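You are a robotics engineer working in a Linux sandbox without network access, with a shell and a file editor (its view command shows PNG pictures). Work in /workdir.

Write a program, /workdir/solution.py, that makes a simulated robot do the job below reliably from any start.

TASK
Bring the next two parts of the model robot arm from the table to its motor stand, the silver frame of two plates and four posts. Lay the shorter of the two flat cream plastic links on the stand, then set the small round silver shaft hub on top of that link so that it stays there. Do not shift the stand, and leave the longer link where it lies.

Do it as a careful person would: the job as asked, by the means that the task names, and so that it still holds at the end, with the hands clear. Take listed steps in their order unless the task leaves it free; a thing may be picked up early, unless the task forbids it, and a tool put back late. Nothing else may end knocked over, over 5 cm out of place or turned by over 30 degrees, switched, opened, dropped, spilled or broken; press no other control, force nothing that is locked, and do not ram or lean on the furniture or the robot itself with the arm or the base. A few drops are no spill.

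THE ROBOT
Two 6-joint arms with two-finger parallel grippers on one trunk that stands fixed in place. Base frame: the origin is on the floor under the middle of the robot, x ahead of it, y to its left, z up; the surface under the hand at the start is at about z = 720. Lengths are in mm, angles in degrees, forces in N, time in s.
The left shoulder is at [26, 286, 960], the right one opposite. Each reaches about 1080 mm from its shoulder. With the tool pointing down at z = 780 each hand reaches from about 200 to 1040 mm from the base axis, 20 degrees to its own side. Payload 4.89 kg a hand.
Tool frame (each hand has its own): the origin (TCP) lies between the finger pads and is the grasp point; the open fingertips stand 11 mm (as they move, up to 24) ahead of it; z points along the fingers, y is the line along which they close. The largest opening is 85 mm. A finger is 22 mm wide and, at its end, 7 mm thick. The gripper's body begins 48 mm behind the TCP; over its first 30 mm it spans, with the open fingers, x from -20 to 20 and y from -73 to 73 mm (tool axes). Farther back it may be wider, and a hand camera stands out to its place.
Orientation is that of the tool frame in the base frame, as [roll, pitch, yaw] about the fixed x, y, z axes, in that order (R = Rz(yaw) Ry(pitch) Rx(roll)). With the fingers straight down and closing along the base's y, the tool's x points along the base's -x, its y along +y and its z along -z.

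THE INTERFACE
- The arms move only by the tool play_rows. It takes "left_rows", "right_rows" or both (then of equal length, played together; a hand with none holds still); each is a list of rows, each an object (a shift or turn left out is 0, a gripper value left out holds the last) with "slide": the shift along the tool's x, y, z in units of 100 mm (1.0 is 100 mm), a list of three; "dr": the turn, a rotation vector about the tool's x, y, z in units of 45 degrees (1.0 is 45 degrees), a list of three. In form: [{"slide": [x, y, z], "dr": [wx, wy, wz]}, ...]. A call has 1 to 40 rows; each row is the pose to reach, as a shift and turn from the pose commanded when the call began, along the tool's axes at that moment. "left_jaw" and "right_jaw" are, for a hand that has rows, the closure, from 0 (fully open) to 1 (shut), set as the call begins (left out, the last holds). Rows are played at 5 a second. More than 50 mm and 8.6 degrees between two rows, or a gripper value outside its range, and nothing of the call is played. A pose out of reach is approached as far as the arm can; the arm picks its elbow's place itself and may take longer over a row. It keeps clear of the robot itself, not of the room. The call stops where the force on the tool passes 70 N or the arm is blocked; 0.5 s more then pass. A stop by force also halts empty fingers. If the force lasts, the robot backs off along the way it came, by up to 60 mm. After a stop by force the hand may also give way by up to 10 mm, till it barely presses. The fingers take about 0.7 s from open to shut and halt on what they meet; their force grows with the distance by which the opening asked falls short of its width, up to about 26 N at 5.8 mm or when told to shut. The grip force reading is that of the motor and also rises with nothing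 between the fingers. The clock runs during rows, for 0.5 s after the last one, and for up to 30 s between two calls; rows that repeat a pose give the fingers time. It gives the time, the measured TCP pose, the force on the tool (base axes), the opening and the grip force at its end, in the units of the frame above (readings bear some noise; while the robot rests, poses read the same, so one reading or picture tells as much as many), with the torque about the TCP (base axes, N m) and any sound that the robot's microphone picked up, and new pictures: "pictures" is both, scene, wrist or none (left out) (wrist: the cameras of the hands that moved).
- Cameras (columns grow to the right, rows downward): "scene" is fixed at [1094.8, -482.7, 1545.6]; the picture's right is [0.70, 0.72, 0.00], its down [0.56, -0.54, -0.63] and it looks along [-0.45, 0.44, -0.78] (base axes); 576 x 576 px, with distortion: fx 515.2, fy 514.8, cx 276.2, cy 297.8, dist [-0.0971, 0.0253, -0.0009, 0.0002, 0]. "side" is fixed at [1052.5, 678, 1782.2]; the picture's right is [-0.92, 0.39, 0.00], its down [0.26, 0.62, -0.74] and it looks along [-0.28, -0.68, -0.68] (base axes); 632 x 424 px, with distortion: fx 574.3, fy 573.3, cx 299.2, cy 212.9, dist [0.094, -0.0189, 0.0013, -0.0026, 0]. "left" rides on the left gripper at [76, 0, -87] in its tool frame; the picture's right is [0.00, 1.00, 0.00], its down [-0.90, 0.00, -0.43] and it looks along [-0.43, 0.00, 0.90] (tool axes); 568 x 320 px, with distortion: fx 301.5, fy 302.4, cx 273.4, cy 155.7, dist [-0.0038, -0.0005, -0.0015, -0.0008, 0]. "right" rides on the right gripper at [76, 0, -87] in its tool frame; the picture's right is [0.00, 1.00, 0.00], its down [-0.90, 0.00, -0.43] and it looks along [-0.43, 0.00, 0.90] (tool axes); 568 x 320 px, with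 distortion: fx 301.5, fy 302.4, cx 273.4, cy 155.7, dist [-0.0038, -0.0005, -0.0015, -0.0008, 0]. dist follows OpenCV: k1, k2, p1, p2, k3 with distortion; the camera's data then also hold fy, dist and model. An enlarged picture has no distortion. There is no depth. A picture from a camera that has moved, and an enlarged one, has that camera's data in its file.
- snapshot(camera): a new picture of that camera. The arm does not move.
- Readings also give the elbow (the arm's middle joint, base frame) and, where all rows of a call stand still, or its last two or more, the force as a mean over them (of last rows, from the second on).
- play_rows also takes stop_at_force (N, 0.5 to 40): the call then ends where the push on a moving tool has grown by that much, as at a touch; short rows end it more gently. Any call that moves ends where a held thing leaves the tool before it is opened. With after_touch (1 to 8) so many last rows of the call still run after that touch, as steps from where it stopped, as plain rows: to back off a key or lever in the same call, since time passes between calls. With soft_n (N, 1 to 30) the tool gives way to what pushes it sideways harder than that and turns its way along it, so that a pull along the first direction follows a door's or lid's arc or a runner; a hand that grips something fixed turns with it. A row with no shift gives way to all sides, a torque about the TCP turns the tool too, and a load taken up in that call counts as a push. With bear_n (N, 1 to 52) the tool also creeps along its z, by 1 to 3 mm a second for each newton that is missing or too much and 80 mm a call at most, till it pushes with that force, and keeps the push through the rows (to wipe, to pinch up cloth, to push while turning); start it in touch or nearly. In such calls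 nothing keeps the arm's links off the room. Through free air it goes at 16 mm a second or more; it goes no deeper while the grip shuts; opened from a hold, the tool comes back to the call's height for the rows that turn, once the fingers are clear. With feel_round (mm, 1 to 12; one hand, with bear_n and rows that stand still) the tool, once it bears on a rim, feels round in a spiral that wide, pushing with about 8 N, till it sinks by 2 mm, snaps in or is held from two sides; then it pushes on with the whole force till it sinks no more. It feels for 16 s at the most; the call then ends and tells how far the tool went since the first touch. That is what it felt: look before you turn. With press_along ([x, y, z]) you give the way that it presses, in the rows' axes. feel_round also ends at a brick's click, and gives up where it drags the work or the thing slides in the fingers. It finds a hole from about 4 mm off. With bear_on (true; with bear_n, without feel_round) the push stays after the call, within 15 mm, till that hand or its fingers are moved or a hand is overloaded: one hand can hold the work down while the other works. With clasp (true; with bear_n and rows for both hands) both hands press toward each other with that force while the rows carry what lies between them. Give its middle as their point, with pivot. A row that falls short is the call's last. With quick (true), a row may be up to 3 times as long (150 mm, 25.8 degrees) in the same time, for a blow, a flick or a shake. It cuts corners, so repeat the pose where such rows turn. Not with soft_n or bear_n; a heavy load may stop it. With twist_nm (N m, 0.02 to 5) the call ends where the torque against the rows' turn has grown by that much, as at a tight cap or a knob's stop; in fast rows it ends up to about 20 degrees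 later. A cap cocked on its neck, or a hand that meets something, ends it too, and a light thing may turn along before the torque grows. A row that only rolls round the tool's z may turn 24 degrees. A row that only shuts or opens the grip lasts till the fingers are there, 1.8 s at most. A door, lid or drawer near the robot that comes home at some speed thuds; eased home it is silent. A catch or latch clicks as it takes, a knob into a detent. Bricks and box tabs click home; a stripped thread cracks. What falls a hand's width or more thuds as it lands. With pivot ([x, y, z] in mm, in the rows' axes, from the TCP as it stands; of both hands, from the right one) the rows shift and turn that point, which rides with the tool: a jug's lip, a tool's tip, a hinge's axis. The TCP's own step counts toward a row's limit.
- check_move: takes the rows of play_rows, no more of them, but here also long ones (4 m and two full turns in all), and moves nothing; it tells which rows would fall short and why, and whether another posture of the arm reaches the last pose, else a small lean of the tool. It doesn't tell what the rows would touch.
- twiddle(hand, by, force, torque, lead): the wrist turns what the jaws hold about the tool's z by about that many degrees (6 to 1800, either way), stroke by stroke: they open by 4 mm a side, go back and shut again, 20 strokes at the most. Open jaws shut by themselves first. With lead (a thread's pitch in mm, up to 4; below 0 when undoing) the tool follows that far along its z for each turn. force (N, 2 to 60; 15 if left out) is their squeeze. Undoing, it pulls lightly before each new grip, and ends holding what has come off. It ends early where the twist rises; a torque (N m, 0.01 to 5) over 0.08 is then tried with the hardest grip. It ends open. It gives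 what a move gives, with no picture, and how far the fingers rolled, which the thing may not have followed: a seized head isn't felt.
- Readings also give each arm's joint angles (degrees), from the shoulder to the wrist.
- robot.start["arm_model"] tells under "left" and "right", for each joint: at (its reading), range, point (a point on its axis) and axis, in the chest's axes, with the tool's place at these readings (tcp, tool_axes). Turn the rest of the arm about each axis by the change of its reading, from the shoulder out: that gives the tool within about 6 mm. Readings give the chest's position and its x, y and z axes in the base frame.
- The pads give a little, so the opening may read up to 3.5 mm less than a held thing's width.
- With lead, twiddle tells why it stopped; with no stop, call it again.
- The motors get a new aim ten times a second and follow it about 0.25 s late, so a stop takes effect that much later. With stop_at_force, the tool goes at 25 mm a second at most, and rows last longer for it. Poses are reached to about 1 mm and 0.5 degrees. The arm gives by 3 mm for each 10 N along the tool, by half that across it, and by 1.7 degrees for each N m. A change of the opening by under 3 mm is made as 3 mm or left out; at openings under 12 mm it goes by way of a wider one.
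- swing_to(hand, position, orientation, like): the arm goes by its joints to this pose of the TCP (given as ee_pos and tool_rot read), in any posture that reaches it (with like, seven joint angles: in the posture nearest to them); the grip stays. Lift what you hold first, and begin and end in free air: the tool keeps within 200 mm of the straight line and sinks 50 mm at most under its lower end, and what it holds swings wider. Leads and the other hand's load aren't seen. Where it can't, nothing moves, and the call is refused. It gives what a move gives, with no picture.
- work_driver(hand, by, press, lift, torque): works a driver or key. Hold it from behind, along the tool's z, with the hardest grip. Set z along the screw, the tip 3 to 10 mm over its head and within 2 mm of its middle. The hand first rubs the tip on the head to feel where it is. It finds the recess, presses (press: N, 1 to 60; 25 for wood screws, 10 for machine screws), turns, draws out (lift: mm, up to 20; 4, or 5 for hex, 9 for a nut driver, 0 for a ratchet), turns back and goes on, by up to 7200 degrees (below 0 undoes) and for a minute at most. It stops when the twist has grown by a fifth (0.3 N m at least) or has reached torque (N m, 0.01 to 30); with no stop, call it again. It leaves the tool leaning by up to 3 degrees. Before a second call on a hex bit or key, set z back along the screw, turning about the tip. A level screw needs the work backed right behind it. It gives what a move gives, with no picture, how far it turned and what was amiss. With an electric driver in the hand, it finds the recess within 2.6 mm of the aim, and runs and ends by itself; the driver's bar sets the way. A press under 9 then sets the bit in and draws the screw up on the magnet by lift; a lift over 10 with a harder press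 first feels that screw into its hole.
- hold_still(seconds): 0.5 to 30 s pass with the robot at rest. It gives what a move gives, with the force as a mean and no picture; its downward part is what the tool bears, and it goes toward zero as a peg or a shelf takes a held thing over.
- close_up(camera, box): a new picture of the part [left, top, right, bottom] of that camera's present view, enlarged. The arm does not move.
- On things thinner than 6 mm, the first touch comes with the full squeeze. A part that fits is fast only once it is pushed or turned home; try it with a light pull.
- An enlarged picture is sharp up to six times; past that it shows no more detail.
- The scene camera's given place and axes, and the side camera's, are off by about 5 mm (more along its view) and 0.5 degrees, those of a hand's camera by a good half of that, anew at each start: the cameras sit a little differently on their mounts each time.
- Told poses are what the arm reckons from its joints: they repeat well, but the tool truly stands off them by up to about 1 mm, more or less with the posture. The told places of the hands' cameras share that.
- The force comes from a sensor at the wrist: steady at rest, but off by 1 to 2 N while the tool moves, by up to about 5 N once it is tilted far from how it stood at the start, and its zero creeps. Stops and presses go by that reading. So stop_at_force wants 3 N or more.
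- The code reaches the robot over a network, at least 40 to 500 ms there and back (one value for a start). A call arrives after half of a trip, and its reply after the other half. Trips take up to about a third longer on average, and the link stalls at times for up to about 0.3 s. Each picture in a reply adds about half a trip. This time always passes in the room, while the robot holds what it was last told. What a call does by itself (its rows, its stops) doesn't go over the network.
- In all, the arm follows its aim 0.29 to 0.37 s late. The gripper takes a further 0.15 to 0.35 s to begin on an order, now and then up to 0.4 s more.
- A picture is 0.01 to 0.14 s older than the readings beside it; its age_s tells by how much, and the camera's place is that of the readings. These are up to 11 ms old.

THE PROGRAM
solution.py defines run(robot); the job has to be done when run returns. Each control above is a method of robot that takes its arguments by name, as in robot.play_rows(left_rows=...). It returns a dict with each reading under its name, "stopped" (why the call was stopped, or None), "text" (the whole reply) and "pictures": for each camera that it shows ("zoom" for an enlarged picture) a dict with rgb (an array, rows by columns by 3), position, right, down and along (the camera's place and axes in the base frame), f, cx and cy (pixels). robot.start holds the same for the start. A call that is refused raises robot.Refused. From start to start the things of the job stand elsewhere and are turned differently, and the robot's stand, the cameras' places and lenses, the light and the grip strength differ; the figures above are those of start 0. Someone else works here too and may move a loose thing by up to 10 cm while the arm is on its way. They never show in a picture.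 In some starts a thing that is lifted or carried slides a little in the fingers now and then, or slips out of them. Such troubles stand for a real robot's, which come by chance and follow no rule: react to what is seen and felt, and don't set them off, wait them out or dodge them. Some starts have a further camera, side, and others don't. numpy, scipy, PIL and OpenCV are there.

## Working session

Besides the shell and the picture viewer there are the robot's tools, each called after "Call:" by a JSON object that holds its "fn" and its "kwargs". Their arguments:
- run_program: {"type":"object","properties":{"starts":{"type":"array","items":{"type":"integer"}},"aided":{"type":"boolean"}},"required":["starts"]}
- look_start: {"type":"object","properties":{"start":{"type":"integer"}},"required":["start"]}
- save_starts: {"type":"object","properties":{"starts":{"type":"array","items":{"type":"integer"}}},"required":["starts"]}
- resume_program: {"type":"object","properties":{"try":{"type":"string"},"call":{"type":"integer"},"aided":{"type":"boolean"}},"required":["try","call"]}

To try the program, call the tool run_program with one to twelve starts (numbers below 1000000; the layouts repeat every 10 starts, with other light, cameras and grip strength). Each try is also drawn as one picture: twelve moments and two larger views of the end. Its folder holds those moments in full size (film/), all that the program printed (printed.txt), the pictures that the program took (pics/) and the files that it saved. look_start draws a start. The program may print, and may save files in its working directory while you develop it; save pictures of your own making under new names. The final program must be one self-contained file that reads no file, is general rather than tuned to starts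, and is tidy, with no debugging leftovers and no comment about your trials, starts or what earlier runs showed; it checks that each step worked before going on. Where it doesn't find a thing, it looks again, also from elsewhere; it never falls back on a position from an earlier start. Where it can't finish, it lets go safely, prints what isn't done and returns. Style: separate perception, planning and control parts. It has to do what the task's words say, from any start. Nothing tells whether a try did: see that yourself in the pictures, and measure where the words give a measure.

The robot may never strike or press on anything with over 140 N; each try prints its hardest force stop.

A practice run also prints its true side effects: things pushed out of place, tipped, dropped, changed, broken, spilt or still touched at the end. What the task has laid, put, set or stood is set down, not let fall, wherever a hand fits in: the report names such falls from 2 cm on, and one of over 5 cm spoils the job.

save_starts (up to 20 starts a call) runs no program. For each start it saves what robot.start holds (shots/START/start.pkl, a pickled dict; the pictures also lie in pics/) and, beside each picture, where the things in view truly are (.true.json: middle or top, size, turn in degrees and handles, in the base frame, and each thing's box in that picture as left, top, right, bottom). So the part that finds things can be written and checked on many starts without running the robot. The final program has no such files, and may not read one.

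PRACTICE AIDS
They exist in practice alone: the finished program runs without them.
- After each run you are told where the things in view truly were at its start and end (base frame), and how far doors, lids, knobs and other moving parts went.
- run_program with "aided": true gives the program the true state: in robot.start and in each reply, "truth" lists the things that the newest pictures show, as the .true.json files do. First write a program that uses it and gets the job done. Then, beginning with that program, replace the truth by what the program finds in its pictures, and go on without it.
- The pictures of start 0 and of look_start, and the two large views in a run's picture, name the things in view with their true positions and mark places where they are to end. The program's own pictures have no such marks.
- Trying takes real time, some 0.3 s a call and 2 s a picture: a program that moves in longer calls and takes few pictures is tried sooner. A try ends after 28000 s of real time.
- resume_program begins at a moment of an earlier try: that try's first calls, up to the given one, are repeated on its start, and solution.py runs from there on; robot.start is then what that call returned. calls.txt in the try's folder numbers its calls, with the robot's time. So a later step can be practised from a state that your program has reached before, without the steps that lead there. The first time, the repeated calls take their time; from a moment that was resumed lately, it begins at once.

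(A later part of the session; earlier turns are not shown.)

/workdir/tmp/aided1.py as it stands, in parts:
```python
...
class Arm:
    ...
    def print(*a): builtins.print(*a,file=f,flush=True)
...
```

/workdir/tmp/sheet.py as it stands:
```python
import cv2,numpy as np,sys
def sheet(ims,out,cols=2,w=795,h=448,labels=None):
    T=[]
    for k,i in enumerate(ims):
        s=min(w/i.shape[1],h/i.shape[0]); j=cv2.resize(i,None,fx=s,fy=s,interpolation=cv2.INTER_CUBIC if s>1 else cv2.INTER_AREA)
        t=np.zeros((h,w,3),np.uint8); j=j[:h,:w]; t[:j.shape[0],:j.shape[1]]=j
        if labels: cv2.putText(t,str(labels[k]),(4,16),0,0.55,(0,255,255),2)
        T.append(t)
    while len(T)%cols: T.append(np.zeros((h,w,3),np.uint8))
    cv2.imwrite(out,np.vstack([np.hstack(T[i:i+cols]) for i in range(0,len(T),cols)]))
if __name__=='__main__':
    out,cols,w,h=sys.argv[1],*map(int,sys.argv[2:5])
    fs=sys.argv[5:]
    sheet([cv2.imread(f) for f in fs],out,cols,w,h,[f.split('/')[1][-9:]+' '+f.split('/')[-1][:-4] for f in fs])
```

```bash
cd /workdir && cat src/p3_planning.py
```

```text
# ---------------------------------------------------------------- planning: the arm

POINTING_DOWN = np.diag([1.0, -1.0, -1.0])


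@dataclass
class Stance:
    """A tool pose: the TCP, the azimuth that the fingers lean toward, that lean, and a sideways cant.

    At a positive lean the camera is on top. The azimuth isn't wrapped, as it tells how the wrist is wound.
    """
    azimuth: float
    lean: float
    cant: float = 0.0
    p: np.ndarray = None

    @classmethod
    def of(cls, pose, near_azimuth):
        azimuth, cant, pitch = Rotation.from_matrix(pose.R @ POINTING_DOWN).as_euler("ZXY", degrees=True)
        return cls(near_azimuth + wrap(azimuth - near_azimuth), -pitch, cant, pose.p)

    @property
    def R(self):
        turn = Rotation.from_euler("ZXY", [self.azimuth, self.cant, -self.lean], degrees=True)
        return turn.as_matrix() @ POINTING_DOWN

    @property
    def pose(self):
        return Pose(self.p, self.R)

    def corner(self, opening):
        """The point between the fingertips' lowest corners, in the tool frame."""
        return np.array([-11.0 * np.clip(self.lean / 10, -1, 1), 0.0, finger_reach(opening)])

    def bringing(self, local, point):
        """The same angles, with a point of the tool frame brought to a point of the base frame."""
        return replace(self, p=point - self.R @ local)

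    def shifted(self, shift):
        return replace(self, p=self.p + shift)

    def at_least(self, z):
        return replace(self, p=at_height(self.p, max(self.p[2], z)))

    def steps_to(self, goal, pace):
        start, end = (np.r_[stance.azimuth, stance.lean, stance.cant, stance.p] for stance in (self, goal))
        count = int(max(np.linalg.norm((end - start)[:3]) / 7, np.linalg.norm((end - start)[3:]) / pace)) + 1
        return [Stance(*step[:3], step[3:]) for step in np.linspace(start, end, count + 1)[1:]]


class Arm:
    """The right arm's kinematics, to tell which stances it reaches in its present kind of posture."""

    def __init__(self, start):
        model = start["arm_model"]["right"]
        chest = Pose(np.array(start["chest position"], float), np.array(start["chest axes"], float).T)
        joints = np.linalg.norm(model["axis"], axis=1) > 0.5
        self.home, self.ranges = np.array(model["at"])[joints], np.array(model["range"])[joints]
        self.axes, self.points = unit(np.array(model["axis"])[joints]) @ chest.R.T, chest(model["point"])[joints]
        self.tool = chest @ Pose(np.array(model["tcp"], float),
                                 Rotation.from_matrix(np.array(model["tool_axes"]).T).as_matrix())

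    def forward(self, angles):
        """The tool's pose, and each joint's axis and a point on it."""
        link, axes, points = Pose(np.zeros(3), np.eye(3)), [], []
        turns = Rotation.from_rotvec(self.axes * (angles - self.home)[:, None], degrees=True).as_matrix()
        for axis, point, turn in zip(self.axes, self.points, turns):
            axes.append(link.R @ axis)
            points.append(link(point))
            link = link @ Pose(point - turn @ point, turn)
        return link @ self.tool, np.array(axes), np.array(points)

    def bearing(self, point):
        return azimuth_of(point - self.points[0])

    def within_reach(self, stance):
        """The stance, turned back where the wrist can't wind that far and drawn in where the arm is too short."""
        bearing = self.bearing(stance.p)
        stance = replace(stance, azimuth=float(np.clip(stance.azimuth, bearing + 8, bearing + 352)))
        drawn_in = (stance.shifted(-back * heading(bearing)) for back in range(0, 200, 8))
        return next(filter(self.reaches, drawn_in), stance)

    def reaches(self, stance):
        goal, bearing = stance.pose, self.bearing(stance.p)
        angles = np.array([bearing, 40, 80, 130, 90, 180 - stance.azimuth + bearing])
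        for _ in range(15):
            tool, axes, points = self.forward(angles)
            error = np.r_[goal.p - tool.p, 300 * Rotation.from_matrix(goal.R @ tool.R.T).as_rotvec()]
            if np.linalg.norm(error) < 0.5:
                within = (angles > self.ranges[:, 0] + 6) & (angles < self.ranges[:, 1] - 6)
                return bool(within.all() and angles[2] > 18)
            jacobian = np.vstack([np.cross(axes, tool.p - points).T, 300 * axes.T])
            step = np.degrees(np.linalg.solve(jacobian.T @ jacobian + 25 * np.eye(6), jacobian.T @ error))
            angles = angles + step * min(1.0, 20 / np.abs(step).max())
        return False


@cache
def hand_points(opening):
    """Points that fill the fingers, the gripper, its camera and the wrist, in the tool frame."""
    def filling(corners, step):
        return list(product(*(np.linspace(low, high, int((high - low) / step) + 2)
                              for low, high in zip(np.min(corners, 0), np.max(corners, 0)))))

    ring = heading(np.arange(0, 360, 10))
    return np.vstack([*(filling(box, 8.0) for box in finger_boxes(opening)),
                      filling([CAMERA_AT - 22, CAMERA_AT + 22], 10.0),
                      *((45 if back < 180 else 60) * ring - back * UP for back in range(80, 280, 12))])


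# ---------------------------------------------------------------- planning: grasps and routes

@dataclass(eq=False)
class Hold:
    """Where the pads may meet a thing, in its frame. A round place has no fixed closing direction."""
    centre: np.ndarray
    width: float
    across: np.ndarray
    cost: float

    def directions(self, pose):
        """Closing directions in the base frame, each with a cost."""
        if self.across is not None:
            return [(turned(slew) @ pose.R @ self.across, abs(slew)) for slew in (0, 6, -6)]
        if 15 < pose.tilt < 165:
            level_diameter = unit(np.cross(UP, pose.R[:, 2]))
            return [(turned(slew) @ level_diameter, min(1.5 * abs(slew), 50)) for slew in range(-80, 91, 10)]
        return [(heading(azimuth), 0) for azimuth in range(0, 180, 10)]


WAIST = Hold(np.array([-3.0, 0, LINK_THICKNESS / 2]), 38.5, Y, 0)
BIG_END = Hold(np.array([BOSS_X, 0, LINK_THICKNESS / 2]), 2 * BIG_RADIUS, Y, 10)
NECK = Hold(np.array([25.0, 0, LINK_THICKNESS / 2]), 31.5, Y, 25)
BOSS = Hold(np.array([BOSS_X, 0, (LINK_THICKNESS + LINK_HEIGHT) / 2]), 2 * BOSS_RADIUS, None, 30)
FLANGE = Hold(FLANGE_HEIGHT / 2 * UP, 2 * FLANGE_RADIUS, None, 0)

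DELIVER, TURN_OVER, PUT_ASIDE = "deliver", "turn over", "put aside"
STEEPEST_LEAN, STEEPEST_BACKWARD_LEAN = 55.0, -35.0
# The point of each part that goes onto the middle of its seat.
FOOTING = {LINK: np.array([-5.0, 0.0, 0.0]), HUB: np.zeros(3)}


@dataclass
class Grasp:
    """A way to take a thing: sink is how far the fingertips go below the middle of the hold."""
    hold: Hold
    angles: Stance
    sink: float
    purpose: str

    @property
    def opening(self):
        return self.hold.width + (20.0 if self.purpose == DELIVER else 14.0)

    def stance(self, pose):
        """Where the tool stands with the fingers shut on the thing at this pose."""
        back = 0.25 * self.sink * np.sign(self.angles.lean) * heading(self.angles.azimuth)
        corner = pose(self.hold.centre) - self.sink * UP - back
        return self.angles.bringing(self.angles.corner(self.hold.width), corner)

    def likeness(self, other):
        """1 where two grasps close along the same line, 1 where they come from the same side, 2 where both."""
        alike = np.abs(np.sum(self.angles.R * other.angles.R, axis=0)) > np.cos(np.radians(25))
        return int(alike[1:].sum())


def righting(thing, axis):
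    """The lean at which a held thing, with this z axis in the tool frame, is best set down; and its tilt then."""
    leans = np.arange(STEEPEST_BACKWARD_LEAN, STEEPEST_LEAN + 1)
    upward = axis[0] * np.sin(np.radians(leans)) - axis[2] * np.cos(np.radians(leans))
    tilts = np.degrees(np.arccos(np.clip(upward if thing is HUB else np.abs(upward), -1, 1)))
    return leans[np.argmin(tilts)], tilts.min()


class Planner:
    """Chooses stances that the arm reaches and that keep clear of the stand and the clutter."""

    def __init__(self, arm):
        self.arm, self.clutter, self.stand = arm, None, None

    def hits_stand(self, stance, opening, clearance):
        """Whether the hand, where it is over the stand's plate, comes lower than a clearance above it."""
        if self.stand is None:
            return False
        points = self.stand.inverse()(stance.pose(hand_points(opening)))
        return bool(((np.abs(points[:, :2]) < PLATE_HALF + 15).all(1) & (points[:, 2] < clearance)).any())

    def crowding(self, stance, opening, tallest):
        """A cost for how much of the hand comes lower than the tops of things on the table."""
        points = stance.pose(hand_points(opening))
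        depth = TABLE_Z + 1.2 * self.clutter.at(tallest, points) - np.maximum(points[:, 2], TABLE_Z + 3)
        return 40 * float(np.sqrt(np.clip(depth / 10, 0, 1).sum()))

    def first_possible(self, options, opening, clearance=-12.0):
        """Of options (cost, result, stances that it needs), the cheapest result that is possible, or None."""
        for _, result, stances in sorted(options, key=lambda option: option[0]):
            if all(not self.hits_stand(stance, opening, clearance) and self.arm.reaches(stance) for stance in stances):
                return result
        return None

    def viewpoint(self, target, distance, azimuth, aside=0.0):
        """A stance whose camera has the target in the clear upper middle of its picture, or aside of it."""
        options = []
        for turn, lean, farther in product(range(-180, 181, 15), (25, 35, 45, 55), (0, 60, 150)):
            sight = CAMERA_AT + (distance + farther) * (CAMERA_LOOKS + 0.1 * X) + aside * Y
            stance = Stance(azimuth + turn, lean).bringing(sight, target)
            options.append((0.3 * abs(turn) + lean + 0.3 * farther, stance, [stance]))
        return self.first_possible(options, FULL_OPENING, clearance=50.0)

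    def delivery(self, seat, along):
        """The least leaning angles at which the hand reaches a seat, heading about along what bears it."""
        options = []
        for azimuth, lean in product(range(20, 341, 5), range(25, 61, 5)):
            askew, angles = abs(wrap(azimuth - along, 180)), Stance(azimuth, lean)
            stance = angles.bringing(angles.corner(WAIST.width), seat + 8 * heading(azimuth))
            options.append((lean + max(0.2 * askew, askew - 16), angles, [stance.shifted(55 * UP), stance]))
        return self.first_possible(options, FULL_OPENING)

    def grasp(self, thing, pose, delivery, failed):
        """The best grasp; failed lists the grasps that went wrong before, each with its place."""
        tallest, options = self.clutter.tallest(6.0), []
        for grasp, cost in self.grasp_options(thing, pose, delivery):
            stance = grasp.stance(pose)
            cost += self.crowding(stance, grasp.opening, tallest) + 0.05 * abs(stance.azimuth - delivery.azimuth)
            cost += sum(100 * grasp.likeness(other) for other, place in failed
                        if np.linalg.norm(place - pose(grasp.hold.centre)) < 12)
            options.append((cost, grasp, [stance, stance.shifted(55 * UP)]))
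        return self.first_possible(options, 60.0)

    def grasp_options(self, thing, pose, delivery):
        holds = [FLANGE] if thing is HUB else [WAIST, BIG_END, NECK] + [BOSS] * (pose.tilt < 20)
        leans = {STEEPEST_BACKWARD_LEAN, 0.0, 25.0, delivery.lean, STEEPEST_LEAN}
        far_boss = self.stand.p + LINK_HEIGHT * UP + (FOOTING[LINK][0] - BOSS_X) * heading(delivery.azimuth)
        either_way = thing is HUB or self.delivery(far_boss, delivery.azimuth) is not None
        for hold in holds:
            floor = pose([BOSS_X, 0, LINK_THICKNESS])[2] if hold is BOSS else thing.shape.lowest(pose)
            sink = min(pose(hold.centre)[2] - floor - 0.4, 13.0)
            for (across, slew), way, lean in product(hold.directions(pose), range(-1, 4), leans):
                across = across * (-1) ** way
                azimuth = wrap(azimuth_of(across) + 90 - 180 * way) + 180 * way
                angles = Stance(azimuth, lean, float(np.clip(-np.degrees(np.arcsin(across[2])), -30, 30)))
                boss_near = heading(azimuth) @ pose.R[:, 0] > 0
                if pose.upright and lean == delivery.lean and hold is not BOSS and (either_way or boss_near):
                    purpose, cost = DELIVER, 0.0
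                elif pose.tilt > 165 and lean == STEEPEST_LEAN and hold is BIG_END and boss_near:
                    purpose, cost = TURN_OVER, 0.0
                else:
                    purpose = PUT_ASIDE
                    tilt = righting(thing, angles.R.T @ pose.R[:, 2])[1]
                    cost = 60 + 0.1 * abs(lean) + 0.2 * tilt + 30 * (tilt > 57) + 60 * (tilt > 100)
                if -20 < azimuth < 400:
                    yield Grasp(hold, angles, sink, purpose), cost + hold.cost + slew

    def near_stand(self, start, end):
        """Whether the hand may pass over the stand between two places."""
        line = np.linspace(start, end, 20)
        return self.stand is None or np.linalg.norm((line - self.stand.p)[:, :2], axis=1).min() < 230

    def passable(self, *waypoints):
        """The way through waypoints in short steps, all of them within the arm's reach."""
        steps = [step for start, end in zip(waypoints, waypoints[1:]) for step in start.steps_to(end, 40.0)]
        return [*map(self.arm.within_reach, steps[:-1]), steps[-1]]

    def route(self, start, goal):
        """A way that crosses the bench above everything on it."""
        height = PLATE_Z + 75 if self.near_stand(start.p, goal.p) else TABLE_Z + Clutter.TALL + 50
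        return self.passable(start, start.at_least(height), goal.at_least(height), goal)

    def carry_route(self, start, goal):
        """A way for a load: it is turned first, and stays no higher than what it has to pass."""
        def passing_height(point):
            if self.near_stand(point, point):
                return max(PLATE_Z + 60, goal.p[2])
            return TABLE_Z + self.clutter.at(tallest, point) + 55

        tallest = self.clutter.tallest(80.0)
        line = np.linspace(start.p, goal.p, int(level_distance(start.p, goal.p) / 35) + 2)
        needed = np.array([passing_height(point) for point in line])
        gaps = np.linalg.norm(line[:, None, :2] - line[None, :, :2], axis=2)
        heights = np.max(needed - 1.5 * gaps, axis=1)
        heights[0] = max(heights[0], start.p[2])
        way = [self.arm.within_reach(replace(goal, p=at_height(*place))) for place in zip(line, heights)]
        return self.passable(start, start.at_least(heights[0]), *way, goal)

    def cheapest_turn(self, stances_for, azimuth):
        """Of the stances that a job on the table needs at each azimuth, the best; sideways is preferred."""
        tallest, options = self.clutter.tallest(15.0), []
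        for turn in range(-180, 181, 15):
            stances = stances_for(azimuth + turn)
            cost = 0.1 * abs(turn) + 0.3 * abs(wrap(azimuth + turn - 90, 180))
            options.append((cost + self.crowding(stances[-1], 60.0, tallest), stances, stances))
        return self.first_possible(options, 60.0)

    def putting_aside(self, thing, held, spot, azimuth):
        """Stances above and at the spot where a held thing is set down, as nearly right way up as can be."""
        def stances_for(azimuth):
            stance = Stance(azimuth, righting(thing, held.R[:, 2])[0]).bringing(held(thing.shape.middle), spot)
            stance = stance.shifted((TABLE_Z - lowest_of_load(thing, held, stance)) * UP)
            return [stance.shifted(30 * UP), stance]
        return self.cheapest_turn(stances_for, azimuth)

    def turning_over(self, pivot, spot, azimuth):
        """Stances for a link held upside down at its big end: level, swung past upright, and laid back."""
        def stances_for(azimuth):
            high, low = spot - 13 * heading(azimuth) + 112 * UP, spot + 45 * heading(azimuth) + 14 * UP
            return [Stance(azimuth, STEEPEST_LEAN).bringing(pivot, high),
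                    Stance(azimuth, -STEEPEST_LEAN).bringing(pivot, high), Stance(azimuth, -20.0).bringing(pivot, low)]
        return self.cheapest_turn(stances_for, azimuth)


def laying_back(start, pivot):
    """The arc that lowers the big end of a link whose tip stands on the table, while it swivels in the fingers."""
    length, place = END_X + END_RADIUS - BOSS_X, start.pose(pivot)
    end = Stance(start.azimuth, -20.0)
    end_height = (end.R @ (pivot - end.corner(BIG_END.width)))[2] + 2
    first, last = np.arcsin(np.clip(np.array([place[2] - TABLE_Z, end_height]) / length, 0, 0.96))
    tip = at_height(place - length * np.cos(first) * heading(start.azimuth), TABLE_Z)
    arc = []
    for angle in np.linspace(first, last, 22)[1:]:
        lean = np.interp(np.degrees(angle), [np.degrees(last), 45.0], [end.lean, start.lean])
        place = tip + (length - 1) * (np.cos(angle) * heading(start.azimuth) + np.sin(angle) * UP)
        arc.append(Stance(start.azimuth, lean).bringing(pivot, place))
    return arc


def lowest_of_load(thing, held, stance):
    return thing.shape.lowest(stance.pose @ held)


def lies_well(link, stand):
    """Whether the link lies flat and boss up on the top plate, with both ends well inside it."""
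    ends = (stand.inverse() @ link)([[BOSS_X, 0, 0], [END_X, 0, 0]])
    return link.upright and bool((np.abs(ends) < np.append(PLATE_HALF - 10, 5)).all())


def sits_well(hub, link):
    """Whether the hub stands upright in the middle of the link's boss."""
    offset = hub.p - link([BOSS_X, 0, LINK_HEIGHT])
    return hub.upright and np.linalg.norm(offset[:2]) < 5 and abs(offset[2]) < 6
```

```bash
cd /workdir && cat src/p2_things.py; cat tmp/tr.sh tmp/mk.sh; cat tmp/dev_tail.py
```

```text
# ---------------------------------------------------------------- perception: things

BENCH = np.array([350.0, -600.0]), np.array([1200.0, 350.0])
FLOORS = (TABLE_Z, PLATE_Z, PLATE_Z + LINK_THICKNESS, PLATE_Z + LINK_HEIGHT)


@dataclass(eq=False)
class Thing:
    """What is needed to find a thing and to tell how it lies."""
    name: str
    shape: Shape
    face_z: float       # the height of the face whose outline is searched for
    cell: float         # the cell size of that search
    yaws: range         # and the turns that it tries
    skin: np.ndarray    # points that show the thing's colour
    yellow: tuple       # the range of log(green / blue) there
    weakest: float      # the support that each of its quarters has at the least
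    rests: tuple        # the attitudes in which it may come to lie

    def has_colour(self, pose, view):
        red, green, blue = np.log(np.median(view.colours(pose(self.skin)), 0) + 10)
        return abs(red - green) < 0.15 and self.yellow[0] < green - blue < self.yellow[1]

    def outlines(self, views, floor, area, count):
        level = Level(area, floor + self.face_z, self.cell)
        return outline_matches(self.shape, self.face_z, level, views, self.yaws, count)

    def sightings(self, views, floor, area=BENCH):
        """Where it seems to lie flat on the level surface at height floor, the likeliest first."""
        scored = []
        for guess in self.outlines(views, floor, area, 8):
            seeing = [view for view in views if view.sees(guess(self.skin)).mean() > 0.5]
            if seeing:
                pose = self.follow(guess, seeing)
                if any(self.has_colour(pose, view) for view in seeing):
                    scored.append((weakest_support(self.shape, pose, seeing), pose))
        return [pose for score, pose in sorted(scored, key=lambda pair: -pair[0]) if score > 0.28]

    def landings(self, earlier, later):
        """Where it may have fallen to between two rounds of the same views, the likeliest first."""
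        return [Pose(place - self.shape.middle, turned())
                for place in changed_places(earlier, later, BENCH, self.shape.size, 4)]

    def follow(self, pose, views):
        """The best level shift and turn of a known pose; its height is kept."""
        found = fit(self.shape, pose, views, 3.0, turn=2.0, rise=self.shape.size / 40)
        return Pose(at_height(found.p, pose.p[2]), found.R)

    def track(self, pose, views):
        """Its present pose if it still shows near the given one, else None."""
        found = self.follow(pose, views)
        return found if support(self.shape, found, views) > 0.4 else None

    def best_attitude(self, place, views, rival):
        """Of a rival pose and of all ways to lie at about a place, the likeliest. Upright wins a close call."""
        def ranked(poses):
            return sorted(poses, key=lambda pose: -evidence(self.shape, pose, views) - 6 * (pose.tilt < 8))

        middle, floor = place(self.shape.middle), self.shape.lowest(place)
        seeds = [place] + [self.shape.resting(middle, turned(place.yaw) @ rest, floor) for rest in self.rests]
        rough = ranked(fit(self.shape, seed, views, 3.0, turn=3.0, rise=3.0, rock=5.0, rounds=7) for seed in seeds)
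        fine = [fit(self.shape, pose, views, 1.5, turn=2.0, rise=2.0, rock=4.0) for pose in rough[:4]]
        return ranked([rival, *fine])[0]

    def recognise(self, guess, views):
        """The full pose that explains pictures from several sides best, or None where it isn't there."""
        def places():
            yield guess
            yield pose
            for rise in (0.0, -10.0, 10.0):
                yield from self.outlines(views, self.shape.lowest(guess) + rise, around(guess.p, 2 * self.shape.size), 1)

        pose = guess
        for place in places():
            pose = self.best_attitude(place, views, pose)
            if self.is_at(pose, views):
                return self.settled(pose)
        return None

    def is_at(self, pose, views):
        """Whether the pictures show all of its edges at this pose, no others within them, and its colour."""
        return (self.shape.lowest(pose) > TABLE_Z - 8
                and support(self.shape, pose, views) > 0.45
                and weakest_support(self.shape, pose, views) > self.weakest
                and all(stray_edges(self.shape, pose, view) < 0.5 for view in views)
                and any(self.has_colour(pose, view) for view in views))

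    def settled(self, pose):
        """A pose that is upright, or on a known surface, but for the error of measuring, made exactly so."""
        if pose.tilt > 2 + 100 / self.shape.size:
            return pose
        origin = pose(self.shape.middle) - turned(pose.yaw) @ self.shape.middle
        floor = min(FLOORS, key=lambda floor: abs(floor - origin[2]))
        return Pose(at_height(origin, floor) if abs(floor - origin[2]) < 4 else origin, turned(pose.yaw))


LINK = Thing("short link", link_shape(), LINK_THICKNESS, 2.5, range(0, 360, 5),
             np.array([[x, y, LINK_THICKNESS / 2] for x in range(-10, 36, 5) for y in (-6, 0, 6)]), (-0.02, 0.35), 0.38,
             tuple(turned(0, pitch, flip + roll) for flip in (0, 180)
                   for pitch, roll in ((0, 0), (15, 0), (-15, 0), (0, 25), (0, -25))))
HUB = Thing("shaft hub", hub_shape(), FLANGE_HEIGHT, 1.2, range(1),
            7 * heading(np.arange(0, 360, 20)) + FLANGE_HEIGHT / 2 * UP, (-0.08, 0.16), 0.32,
            (turned(), turned(roll=180.0), *(turned(yaw, tilt) for tilt in (90, 140) for yaw in range(0, 360, 20))))
STAND = Thing("motor stand", stand_shape(), 0.0, 2.5, range(0, 180, 2),
              np.array([[x, y, 0.0] for x in range(-70, 71, 10) for y in (-32, 32)]), (-0.12, 0.12), 0.2, ())


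class Clutter:
    """A map of how high things stand on the table. Where it wasn't seen, they count as tall."""
    CELL, TALL = 3.0, 75.0

    def __init__(self, views):
        self.views = [copy(view) for view in views]
        self.places = Level(BENCH, TABLE_Z, self.CELL).places
        self.unseen = sum(view.sees(self.places) for view in views) < 2
        self.measure()

    def measure(self):
        points = edge_points(self.views, self.places, self.TALL)
        columns, rows = self.cells(points).T
        self.heights = np.where(self.unseen, self.TALL, -1.0)
        for height in np.arange(-4.0, self.TALL, 4.0):
            votes = np.zeros(self.heights.shape)
            np.add.at(votes, (rows, columns), points[:, 2] > TABLE_Z + height - 2)
            borne_out = (votes > 0) & (cv2.boxFilter(votes, -1, (3, 3), normalize=False) >= 4)
            self.heights[borne_out & ~self.unseen] = max(height, 0.0)

    def erase(self, points):
        """Leaves out a thing that is going to be taken from its place."""
        for view in self.views:
            view.hide(points)
        self.measure()

    def cells(self, points):
        cells = ((np.asarray(points)[..., :2] - BENCH[0]) / self.CELL).round().astype(np.int32)
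        return np.clip(cells, 0, np.array(self.places.shape[1::-1]) - 1)

    def at(self, image, points):
        cells = self.cells(points)
        return image[cells[..., 1], cells[..., 0]]

    def tallest(self, within):
        """For each cell, the greatest height within a distance of it."""
        width = 2 * round(within / self.CELL) + 1
        return cv2.dilate(self.heights, cv2.getStructuringElement(cv2.MORPH_ELLIPSE, (width, width)))

    def clearest_spot(self, on_table):
        """The place farthest from all things and edges, between or close by places known to be on the table."""
        outside = np.ones(self.heights.shape, np.uint8)
        cv2.fillConvexPoly(outside, cv2.convexHull(self.cells(on_table)), 0)
        room, astray = (self.CELL * cv2.distanceTransform(free.astype(np.uint8), cv2.DIST_L2, 3)
                        for free in (self.heights < 0, outside))
        score = np.where(astray < 60, np.minimum(room, 120) - 0.1 * astray, -1)
        return self.places.reshape(-1, 3)[np.argmax(score)].astype(float)


#!/bin/bash
# tr.sh RUN [from-call] [to-call] : key lines of a trace
awk -v a=${2:-0} -v b=${3:-99999} '{ if ($1 ~ /^[0-9]+$/) c=$1; if (c<a||c>b) next;
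 if ($0 ~ /snapshot|close_up|    delivery|look_at\/move|examine\/move|track motor|TRUE motor/ && $0 !~ /stopped/) next;
 if ($0 ~ /TRUE/) { t=$0; next } ; if (t!="") { print t; t="" } ; print }' /workdir/runs/$1/trace.txt | sed -E 's/stopped in row [0-9]+ \(right hand\): the force on the tool changed.*/TOUCH/; s/stopped in row [0-9]+ \(right hand\): the held thing left.*/LEFT/; s/ \([0-9.]+s\)//; s/  +/ /g; s/short link/link/g; s/shaft hub/hub/g; s/\.0([],])/\1/g; s/ Fz [-0-9.]+//; s/bring\///' | cut -c1-200
#!/bin/bash
# mk.sh "DROPS=(1,1);SPAN=(0,300);TIP=30"
cd /workdir; (echo; echo; echo "$1"; cat tmp/drop.py) > tmp/drop_cfg.py; ./build.sh dev tmp/drop_cfg.py


# ---- development wrapper (not part of the final file)
_run = run
def run(robot):
    import pickle, time, traceback, sys
    log = []; tr = open('trace.txt', 'w'); last = {}
    np.set_printoptions(precision=1, suppress=True, linewidth=200)
    def note(*a): print(*a, file=tr, flush=True)
    def where():
        f = sys._getframe(2); n = []
        while f:
            if f.f_code.co_name not in ('play', 'follow', '<genexpr>', 'run', 'do', 'w', 'go', '<module>', 'guesses', '<listcomp>') and f.f_globals is globals(): n.append(f.f_code.co_name)
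            f = f.f_back
        return '/'.join(n[::-1][-3:])
    class Proxy:
        start = robot.start; Refused = robot.Refused
        def __getattr__(s, name):
            def w(**k):
                r = getattr(robot, name)(**k); tag = where()
                if 'right_ee_pos' in r: last.update({a: b for a, b in r.items() if a.startswith('right') or a == 'time_s'})
                e = dict(last); e.update(r); e['tag'] = tag; e['args'] = {a: b for a, b in k.items() if 'rows' not in a}; e['call'] = len(log) + 1; e.pop('text', None); log.append(e)
                if name == 'play_rows':
                    j = r['right_joint angles']; st = Stance.of(tool_pose(r, 'right'), 180 + j[0] - j[-1])
                    note(len(log), r['time_s'], tag, st.p, '%.0f %.0f %.0f' % (st.azimuth, st.lean, st.cant), 'w', r['right_opening'], 'Fz', r['right_ft_force'][2], 'corner %.1f' % st.pose(st.corner(r['right_opening']))[2], (r['stopped'] or '')[:75], r.get('heard', ''))
                else: note(len(log), name, tag)
                for t in r.get('truth', []):
                    if t['name'] in ('short link', 'shaft hub', 'motor stand'):
                        v = (t['centre'], t['yaw'], t['tilt'], t['foot_top_z'])
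                        if last.get(t['name']) != v: note('     TRUE', t['name'], *v)
                        last[t['name']] = v
                return r
            return w
    def spy(cls, name, show):
        fn = getattr(cls, name)
        def w(*a, **k):
            t = time.process_time(); out = fn(*a, **k); note('   ', name, show(out, *a), '(%.1fs)' % (time.process_time() - t)); return out
        setattr(cls, name, w)
    def ps(p): return 'None' if p is None else '%s y%.0f t%.1f' % (p.p, p.yaw, p.tilt)
    def sup(th, p, v): return '' if p is None or not v else ' s%.2f w%.2f' % (support(th.shape, p, v), weakest_support(th.shape, p, v))
    if not hasattr(Thing, '_spied'):
        Thing._spied = True
        spy(Thing, 'sightings', lambda o, th, v, z, *a: '%s z%d ' % (th.name, z) + '; '.join(ps(p) + sup(th, p, [u for u in v if u.sees(p(th.skin)).mean() > .5]) for p in o))
        spy(Thing, 'landings', lambda o, th, *a: '; '.join(str(p(th.shape.middle)) for p in o))
        spy(Thing, 'recognise', lambda o, th, g, v, *a: th.name + ' ' + ps(o) + sup(th, o, v))
        spy(Thing, 'track', lambda o, th, g, v: th.name + ' ' + ps(o) + sup(th, o, v))
        spy(Job, 'check_load', lambda o, j, v: str(o) + ' ' + ps(j.hand.tool @ j.load[1]))
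        spy(Planner, 'grasp', lambda o, *a: '%s w%.0f az%.0f lean%.0f cant%.0f sink%.1f' % (o.purpose, o.hold.width, o.angles.azimuth, o.angles.lean, o.angles.cant, o.sink))
        spy(Planner, 'delivery', lambda o, *a: 'az%.0f lean%.0f' % (o.azimuth, o.lean))
        spy(Job, 'recover', lambda o, j, m: 'RECOVERED from ' + str(m))
    try:
        (test if 'test' in globals() else _run)(Proxy())
    except Exception:
        note(traceback.format_exc()); print(traceback.format_exc()[-600:])
    finally:
        pickle.dump(log, open('log.pkl', 'wb'))
```

```bash
cd /workdir && ls runs | tail -8; tmp/tr.sh 019_start65 72 85 | cut -c1-260; tail -20 runs/019_start65/printed.txt
```

```text
018_start51
018_start52
018_start54
018_start57
019_start60
019_start61
019_start63
019_start65
 landings [ 970. -188. 728.]; [1026. -220. 728.]; [ 606. -164. 728.]; [ 898. -204. 856.]
 recognise link [1000.3 -200. 732. ] y-18 t12.5 s0.61 w0.45
 grasp put aside w32 az350 lean55 cant0 sink3.5
77 116.3 pick/move [ 778.7 -277.1 952.1] 166 38 0 w 46.4 corner 928.1 
78 118.7 test/withdraw/move [ 600. -250. 1100.] 166 25 -0 w 85.0 corner 1085.4 
dropped short link -> [([1000.0, -199.0, 740.0], -18.0, 12)]
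Trying again: drop.
Not done, neither part is in place: row 1 steps farther than a row can; nothing moved.
```

```bash
cd /workdir && python3 -c "
import pickle
log=pickle.load(open('runs/019_start65/log.pkl','rb'))
for e in log[72:79]:
    print(e['call'],e['tag'],e.get('right_ee_pos'),e.get('right_tool_rot'),e.get('right_joint angles'),e.get('stopped'),[k for k in e if k not in ('pictures',)][:0])
"; sed -n 74,82p runs/019_start65/calls.txt | cut -c1-400
```

```text
73 find/examine/move [865.1, -157.0, 833.1] [180.0, -24.6, 45.0] [4.5, 49.7, 0.0, 73.5, 142.3, 74.3, 142.1] None []
74 find/examine/look_closely [865.1, -157.0, 833.1] [180.0, -24.6, 45.0] [4.5, 49.7, 0.0, 73.5, 142.3, 74.3, 142.1] None []
75 find/examine/move [945.9, -292.7, 831.9] [-179.6, -24.8, 14.9] [-2.5, 55.2, 0.0, 63.9, 142.9, 82.4, 164.1] None []
76 find/examine/look_closely [945.9, -292.7, 831.9] [-179.6, -24.8, 14.9] [-2.5, 55.2, 0.0, 63.9, 142.9, 82.4, 164.1] None []
77 bring/pick/move [778.7, -277.1, 952.1] [-179.6, -37.8, 165.9] [-1.7, 71.9, 0.0, 1.5, 36.2, 82.8, 9.9] None []
78 test/withdraw/move [600.0, -250.0, 1100.0] [179.7, -24.9, 166.2] [0.9, 21.8, 0.0, 67.4, 65.1, 83.6, 13.4] None []
74 102.8 s close_up
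75 106.3 s play_rows
76 106.4 s close_up
77 116.3 s play_rows
78 118.7 s play_rows
```

```bash
cd /workdir && cat tmp/common.py tmp/drop.py; ls runs/019_start65
```

```text
import sys,pickle,glob,time,numpy as np,cv2
sys.path.insert(0,'/workdir/tmp')
from sheet import sheet
src=''.join(open(f).read() for f in sorted(glob.glob('/workdir/src/p*.py')))
open('/workdir/tmp/all.py','w').write(src); exec(compile(src,'/workdir/tmp/all.py','exec'))
np.set_printoptions(precision=1,suppress=True)
def toolof(r): return Pose(np.array(r['right_ee_pos']),Rotation.from_euler('xyz',r['right_tool_rot'],degrees=True).as_matrix())
def viewof(r,off=np.zeros(3)):
    p=dict(r['pictures']['right']); p['position']=p['position']+toolof(r).R@off
    return View(p,toolof(r),r['right_opening'])
def calib(L): r=L[0]; return camera_error(View(r['pictures']['right']),toolof(r),r['right_opening'])
def truthof(r,name):
    t=[t for t in r['truth'] if t['name']==name]
    if not t: return None
    t=t[0]; c=np.array(t['centre'],float)
    if name=='motor stand': return Pose(at_height(c,879),turned(t['yaw']))
    if t['tilt']>20: return None
    return Pose(at_height(c,t['foot_top_z'][0]),turned(t['yaw']))
def draw(view,items,scale=2,mask=True):
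    im=view.rgb[:,:,::-1].astype(np.uint8).copy()
    if mask: im[view.clear==0]=im[view.clear==0]//2+np.array([0,0,60],np.uint8)
    im=cv2.resize(im,None,fx=scale,fy=scale,interpolation=cv2.INTER_CUBIC)
    for shape,pose,col in items:
        eye=pose.inverse()(view.position); P,_,A,B,K=shape.samples
        facing=sum((f@eye>np.sum(f*P,1)).astype(int) for f in (A,B))
        sh=K[np.arange(len(facing)),facing]>0
        for u in (view.project(pose(P[sh]))+.5)*scale-.5: cv2.circle(im,tuple(np.clip(u*8,-9999,99999).round().astype(int)),10,col,-1,cv2.LINE_AA,3)
    return im

def handof(L):
    class R: start=None
    h=Hand(R); h.camera_errors=[c for c in (calib([r]) for r in [r for r in L if 'right' in r['pictures'] and r['right_opening']>83][:9]) if c is not None]
    return h
def hview(h,r,k='right'):
    h.reading=r; return h.view(r['pictures'][k])


def test(robot):
    """Practice only: lets the parts fall on purpose at random moments of their carries."""
    rnd = np.random.default_rng(int(abs(np.sum(robot.start['pictures']['scene']['position'])) * 1000))
    left = {LINK: DROPS[0], HUB: DROPS[1]}
    deliver = Job.deliver
    def patched(job, azimuth):
        hand, thing = job.hand, job.load[0]
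        if not left[thing]:
            return deliver(job, azimuth)
        left[thing] -= 1
        angles = Stance(azimuth, hand.stance.lean)
        base = job.plan.stand if thing is LINK else job.laid_link
        lookout = job.over(angles, at_height(base.p - 33 * heading(azimuth), job.seat(thing)[2] + 18))
        path = [hand.stance]
        for w in job.plan.carry_route(hand.stance, lookout):
            st = path[-1].steps_to(w, 40.)
            if len(st) > 1 or np.linalg.norm(w.p - path[-1].p) > 2: path += st
        d = np.array([level_distance(s.p, lookout.p) for s in path])
        k = int(np.argmin(np.abs(d - rnd.uniform(*SPAN)) - 1e-3 * np.arange(len(d))))
        hand.follow(path[1:k + 1] or [path[0]])
        hand.load_width = None
        tip = rnd.uniform(-1, 1, 2) * TIP
        if TIP and path[k].p[2] > 800:
            try: hand.move(replace(path[k], lean=path[k].lean - abs(tip[0]), cant=tip[1] / 2))
            except Mishap: pass
        hand.follow([hand.stance] * 6, right_jaw=1 - (hand.opening + 8) / 85)
        hand.play([hand.tool] * 5)
        t = [t for c in ('scene', 'right') for t in robot.snapshot(camera=c).get('truth', []) if t['name'] == thing.name][:1]
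        print('dropped', thing.name, '->', [(x['centre'], x['yaw'], x['tilt']) for x in t])
        raise Mishap('drop')
    Job.deliver = patched
    try: _run(robot)
    finally: Job.deliver = deliver
calls.txt
film
film.png
log.pkl
pics
printed.txt
solution.py
trace.txt
```

```bash
cd /workdir && cat runs/019_start63/printed.txt; tmp/tr.sh 019_start63 | grep -v -E "TRUE hub|sightings motor|go |landings" | sed -n 1,75p | cut -c1-170
```

```text
dropped short link -> [([816.0, -134.0, 743.0], 63.0, 6)]
Trying again: drop.
Trying again: something is in the way of the fingers at the short link.
Trying again: the part slipped out of the fingers.
Trying again: the part slipped out of the fingers.
Trying again: the part slipped out of the fingers.
dropped shaft hub -> [([814.0, -33.0, 728.0], -174.0, 10)]
Trying again: drop.
dropped shaft hub -> [([1186.0, -127.0, 730.0], -173.0, 90)]
Trying again: drop.
Not done, the shaft hub isn't on the link: the shaft hub wasn't found.
1 2.6 test/park_left_arm [ 618.1 -289.5 1045.7] 180 -0 0 w 85.2 corner 1034.8 
 sightings link z720 [457.4 -64.8 720. ] y107 t0.0 s0.72 w0.68
 sightings hub z720 [ 809.1 -102.9 720. ] y-9 t0.0 s0.52 w0.49; [459.3 133.8 720. ] y3 t0.0 s0.55 w0.48; [1051.1 -44.1 720. ] y-0 t0.0 s0.36 w0.20; [867.9 19.5 720. ] y-4
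 sightings link z879 
 recognise link [457.8 -64.6 720. ] y107 t0.0 s0.81 w0.76
 grasp put aside w44 az107 lean55 cant0 sink4.1
32 47.4 pick/move [ 471.4 -108.2 817.7] 107 55 -0 w 58.5 corner 797.5 
33 50.2 pick/feel [ 471.2 -108.7 768. ] 106 55 0 w 58.5 corner 747.8 
34 52.9 pick/feel [ 471.1 -108.3 739.7] 107 55 0 w 58.5 corner 719.6 TOUCH
35 53.8 pick/move [ 470.6 -109.3 741.6] 107 55 -0 w 58.5 corner 721.4 
36 56.1 pick/grip [ 470.4 -109.2 742. ] 107 55 -0 w 44.1 corner 720.3 
 TRUE link [457, -64, 729] 107.0 0 [720, 737]
37 57.2 pick/rise/move [ 470.4 -109.2 766.5] 107 55 0 w 44.1 corner 744.7 
 TRUE link [457, -64, 753] 107.0 0 [745, 762]
 check_load True [456.5 -63.6 743.7] y106 t1.5
39 60.6 put_aside/move [591.4 -92.6 774.1] 92 54 0 w 44.1 corner 752.2 
 TRUE link [590, -46, 760] 91.0 1 [751, 769]
40 61.7 put_aside/set_down/move [591. -92. 753.6] 92 54 -0 w 44.1 corner 731.7 
 TRUE link [590, -46, 740] 92.0 1 [730, 749]
41 64.2 put_aside/set_down/feel [591.3 -92.2 742. ] 92 54 0 w 44.1 corner 720.1 TOUCH
 TRUE link [590, -45, 729] 92.0 0 [720, 737]
42 65.6 put_aside/set_down/release [591.3 -92.2 742.1] 92 54 0 w 60.9 corner 722.1 
 TRUE link [590, -46, 728] 92.0 0 [720, 737]
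43 66.9 set_down/rise/move [591.2 -92.3 777. ] 92 54 0 w 60.9 corner 757.0 
 recognise link [590.1 -45.6 720. ] y92 t0.0 s0.78 w0.77
 grasp deliver w38 az92 lean25 cant0 sink4.1
48 74.3 pick/move [590. -49. 821.6] 92 25 0 w 58.5 corner 799.3 
49 77.2 pick/feel [589.7 -49.4 771.2] 92 25 0 w 58.5 corner 748.9 
 track link [589.7 -45.3 720. ] y92 t0.0 s0.83 w0.75
51 80.0 pick/feel [590.5 -48.8 742. ] 92 25 -0 w 58.5 corner 719.7 TOUCH
52 80.9 pick/move [589.1 -49.4 744.8] 92 25 0 w 58.5 corner 722.5 
53 82.6 pick/grip [589.4 -49.4 745.2] 92 25 0 w 38.1 corner 719.7 
 TRUE link [589, -45, 729] 92.0 0 [720, 737]
54 83.7 pick/rise/move [589.7 -49.5 769.8] 92 25 0 w 38.1 corner 744.3 
 TRUE link [589, -45, 754] 92.0 0 [745, 763]
 check_load True [589. -45. 745.2] y92 t1.1
56 87.4 test/patched [ 811.1 -130.7 940.1] 75 25 -0 w 38.1 corner 914.6 
 TRUE link [812, -127, 924] 75.0 0 [915, 932]
57 88.3 patched/move [ 812.3 -129.7 938.3] 75 21 5 w 38.1 corner 913.0 
 TRUE link [811, -127, 922] 75.0 6 [908, 935]
58 90.6 test/patched [ 812.4 -130. 937.9] 75 21 5 w 46.5 corner 913.7 click, thud
 TRUE link [816, -134, 743] 63.0 6 [732, 755]
59 92.3 test/patched [ 812.4 -130. 937.9] 75 21 5 w 46.5 corner 913.7 
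62 93.8 test/recover/move [ 812.2 -130.2 968. ] 75 21 5 w 46.5 corner 943.8 
 recover RECOVERED from drop
 sightings link z879 
 recognise link [ 815.6 -133.8 734.4] y63 t6.5 s0.72 w0.64
 grasp put aside w32 az220 lean25 cant-0 sink3.6
93 143.0 pick/move [ 803. -162.9 844.4] 220 25 -0 w 46.5 corner 820.0 
94 145.9 pick/feel [ 802.5 -163.4 796. ] 220 25 0 w 46.5 corner 771.6 
95 147.7 pick/feel [ 802.7 -163.4 777.7] 220 25 0 w 46.5 corner 753.3 TOUCH
96 148.9 recover/move [ 802.9 -163.4 808.6] 220 25 0 w 46.5 corner 784.2 
 recover RECOVERED from something is in the way of the fingers at the link
 recognise link [ 815.6 -134.1 735.2] y63 t6.4 s0.71 w0.56
 grasp put aside w38 az57 lean25 cant6 sink6.3
101 162.1 pick/move [ 816.3 -140.1 833.1] 57 25 6 w 52.5 corner 809.8 
102 165.0 pick/feel [ 816.4 -139.2 787. ] 58 25 7 w 52.5 corner 763.8 
103 167.7 pick/feel [ 816.2 -139. 755. ] 57 25 6 w 52.5 corner 731.7 
 TRUE link [816, -135, 743] 63.0 6 [732, 754]
104 168.6 pick/move [ 816.8 -140.6 757.3] 57 25 6 w 52.5 corner 734.0 
 TRUE link [816, -135, 743] 63.0 6 [732, 755]
105 170.8 pick/grip [ 816.7 -140.3 757.8] 57 25 6 w 38.4 corner 732.5 
 TRUE link [817, -134, 742] 63.0 2 [732, 752]
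106 171.9 pick/rise/move [ 816.3 -140.3 782.2] 57 25 6 w 38.4 corner 756.9 
 TRUE link [817, -134, 767] 63.0 2 [757, 777]
 check_load True [ 816.1 -133.7 757.7] y63 t2.7
108 177.1 put_aside/move [590.5 -51.2 776.4] 87 27 -0 w 38.4 corner 750.9 
 TRUE link [590, -46, 761] 93.0 5 [750, 771]
109 178.1 put_aside/set_down/move [590.8 -51.4 755.5] 87 27 0 w 38.4 corner 730.0 
 TRUE link [590, -46, 740] 93.0 4 [729, 750]
110 180.7 put_aside/set_down/feel [591.4 -51.7 745.3] 87 27 0 w 38.4 corner 719.8 TOUCH
 TRUE link [591, -46, 730] 92.0 4 [719, 740]
111 182.2 put_aside/set_down/release [591.4 -51.7 745.4] 87 27 0 w 54.3 corner 722.3 
 TRUE link [590, -46, 728] 91.0 0 [720, 737]
112 183.4 set_down/rise/move [590.7 -51.8 779.9] 87 27 0 w 54.3 corner 756.8 
```

```bash
cd /workdir && tmp/tr.sh 019_start63 113 | grep -v -E "TRUE hub|sightings motor|go |landings|set_down|put_aside" | sed -n 1,95p | cut -c1-150
```

```text
 recognise link [589.8 -46.1 720. ] y91 t0.0 s0.81 w0.79
 grasp deliver w38 az91 lean25 cant0 sink4.1
117 190.4 pick/move [589.8 -49.2 820.6] 91 25 0 w 58.5 corner 798.4 
118 193.3 pick/feel [590.3 -49.9 771.4] 91 25 -0 w 58.5 corner 749.1 
 track link [589.5 -46. 720. ] y91 t0.0 s0.82 w0.71
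120 196.1 pick/feel [589.7 -49.7 741.8] 92 25 0 w 58.5 corner 719.5 TOUCH
121 196.9 pick/move [589.7 -49.7 744.9] 91 25 0 w 58.5 corner 722.6 
122 198.6 pick/grip [589.7 -49.7 745. ] 91 25 0 w 38.1 corner 719.5 
 TRUE link [590, -46, 729] 91.0 0 [720, 737]
123 199.7 pick/rise/move [589.5 -49.9 770.1] 91 25 0 w 38.1 corner 744.6 
 TRUE link [589, -46, 754] 91.0 0 [745, 762]
 check_load True [589.3 -45.7 745.1] y91 t0.6
125 202.2 test/patched [693.1 -87.7 851.7] 75 25 0 w 0.0 corner 824.9 LEFT
 TRUE link [667, -73, 731] 83.0 7 [719, 743]
126 203.5 test/patched [693.2 -87.7 851.4] 75 25 0 w 0.0 corner 824.6 
127 204.8 test/recover/move [693.1 -87.6 881.7] 75 25 0 w 0.0 corner 854.9 
 recover RECOVERED from the part slipped out of the fingers
 sightings link z879 
 recognise link [668.3 -72.7 722.4] y83 t7.4 s0.82 w0.77
 grasp put aside w32 az160 lean0 cant-0 sink3.6
158 251.0 pick/move [ 662.4 -104.5 830.3] 160 0 0 w 46.5 corner 808.5 
159 253.9 pick/feel [ 663.1 -106. 781.6] 160 0 0 w 46.5 corner 759.8 
160 256.5 pick/feel [ 663.9 -104.6 755.2] 160 -0 -0 w 46.5 corner 733.4 TOUCH
 TRUE link [668, -72, 731] 83.0 4 [719, 744]
161 257.4 pick/move [ 661.6 -104.8 756.7] 160 -0 0 w 46.5 corner 734.9 
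 TRUE link [667, -72, 731] 83.0 7 [719, 743]
162 259.1 pick/grip [ 661.5 -104.6 757.6] 160 -0 0 w 31.5 corner 733.9 
 TRUE link [667, -73, 731] 83.0 7 [719, 743]
163 260.2 pick/rise/move [ 661.9 -105.3 782.3] 160 -0 0 w 31.5 corner 758.6 
 TRUE link [667, -73, 755] 83.0 7 [743, 767]
 check_load True [669. -73.3 746.9] y83 t7.2
 TRUE link [632, -84, 728] 90.0 0 [720, 737]
167 266.6 recover/move [588.8 -69. 805.2] 85 0 -0 w 0.0 corner 780.8 
 recover RECOVERED from the part slipped out of the fingers
 recognise link [631.8 -83.8 720. ] y90 t0.0 s0.82 w0.76
 grasp deliver w38 az270 lean25 cant-0 sink4.1
196 311.2 pick/move [632.5 -86.2 821.9] 270 25 -0 w 58.5 corner 799.6 
197 314.1 pick/feel [632.3 -85.8 771.8] 270 25 0 w 58.5 corner 749.5 
 track link [632.2 -83.2 720. ] y90 t0.0 s0.84 w0.82
199 316.9 pick/feel [632. -85.6 741.6] 271 25 0 w 58.5 corner 719.3 TOUCH
200 317.8 pick/move [632.5 -84.6 744.9] 270 25 0 w 58.5 corner 722.6 
201 320.0 pick/grip [632.5 -84.7 744.9] 270 25 0 w 39.9 corner 719.6 
 TRUE link [632, -84, 729] 91.0 0 [720, 737]
202 321.1 pick/rise/move [632.4 -84.9 770.6] 270 25 0 w 39.9 corner 745.3 
 TRUE link [632, -84, 754] 91.0 0 [746, 763]
 check_load True [632.8 -83.4 744.5] y91 t0.4
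204 322.8 patched/deliver/move [632.7 -85. 814.1] 260 25 0 w 6.9 corner 787.1 LEFT
 TRUE link [632, -95, 728] 121.0 0 [720, 737]
205 324.1 patched/deliver/move [632.4 -85.5 814.5] 260 25 0 w 0.0 corner 787.7 
206 325.4 test/recover/move [632.3 -85.1 843.7] 260 25 0 w 0.0 corner 816.9 
 recover RECOVERED from the part slipped out of the fingers
 sightings link z879 
 recognise link [632.5 -94.2 720. ] y121 t0.0 s0.82 w0.76
 grasp deliver w38 az121 lean25 cant0 sink4.1
237 372.8 pick/move [633.4 -97.1 821. ] 121 25 0 w 58.5 corner 798.7 
238 375.7 pick/feel [635. -97.7 772.2] 121 25 -0 w 58.5 corner 749.9 
 track link [632.6 -94.2 720. ] y121 t0.0 s0.84 w0.77
240 378.7 pick/feel [635.1 -97.4 741.9] 121 25 0 w 58.5 corner 719.6 TOUCH
241 379.6 pick/move [634.3 -97. 744.8] 121 25 0 w 58.5 corner 722.5 
242 381.3 pick/grip [634.4 -97.1 745. ] 121 25 0 w 37.5 corner 719.4 
 TRUE link [633, -94, 729] 121.0 0 [720, 737]
243 382.4 pick/rise/move [633.8 -97.2 769.9] 121 25 0 w 37.5 corner 744.3 
 TRUE link [632, -94, 753] 121.0 0 [745, 762]
 check_load True [632.1 -94.5 744.7] y121 t0.3
245 387.7 patched/deliver/move [ 938.7 -176.3 923.9] 75 25 -0 w 37.5 corner 898.3 
 TRUE link [939, -174, 907] 75.0 0 [899, 916]
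 check_load True [ 939.8 -173.4 898.6] y75 t1.2
 TRUE link [948, -141, 898] 75.0 0 [889, 906]
 TRUE link [948, -141, 888] 75.0 0 [879, 896]
 TRUE link [948, -141, 887] 75.0 0 [879, 896]
 sightings link z879 [ 947.8 -140.6 879. ] y75 t0.0 s0.73 w0.69
 recognise link [ 948. -140.4 879. ] y75 t0.0 s0.71 w0.65
 recognise hub None
 recognise hub [459.5 134. 720. ] y-1 t0.0 s0.59 w0.50
 grasp deliver w19 az140 lean25 cant-0 sink3.6
265 434.6 pick/move [459.7 132.9 822.9] 140 25 -0 w 39.9 corner 797.6 
266 437.7 pick/feel [460.8 132.6 772.7] 140 25 -0 w 39.9 corner 747.4 
 track hub [459.3 133.6 720. ] y-4 t0.0 s0.67 w0.58
268 440.8 pick/feel [460.1 133.5 744.8] 140 25 0 w 39.9 corner 719.5 TOUCH
269 441.6 pick/move [460.3 131.7 745.9] 140 25 -0 w 39.9 corner 720.6 
270 443.3 pick/grip [460.5 131.6 746.3] 140 25 -0 w 19.5 corner 719.5 
271 444.4 pick/rise/move [460.5 131.7 770.8] 140 25 -0 w 19.5 corner 744.0 
 check_load True [458.6 133.5 744.5] y-5 t0.1
273 451.7 test/patched [ 855.4 -120. 939.7] 75 25 0 w 19.5 corner 912.9 
274 452.6 patched/move [ 854.8 -120.8 940.2] 75 20 -4 w 19.5 corner 913.5 
275 454.9 test/patched [ 854.2 -120.4 940.6] 75 21 -4 w 27.9 corner 914.3 thud
276 456.6 test/patched [ 854.2 -120.4 940.6] 75 21 -4 w 27.9 corner 914.3 
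279 458.1 test/recover/move [ 854.1 -120.3 969.8] 75 21 -4 w 27.9 corner 943.5 
 recover RECOVERED from drop
 track link [ 947.8 -140.5 879. ] y75 t0.0 s0.73 w0.69
 sightings hub z896 
 sightings hub z888 [ 960.6 -230.8 888. ] y-2 t0.0 s0.36 w0.31; [ 911.3 -223.9 888. ] y0 t0.0 s0.43 w0.30
 recognise hub None
 recognise hub None
 sightings hub z879 [ 909.8 -226.5 879. ] y1 t0.0 s0.44 w0.35; [ 961.3 -233.6 879. ] y-2 t0.0 s0.37 w0.34; [ 857.6 -167.4 879. ] y1 t0.0 s0.32 w0.28
```

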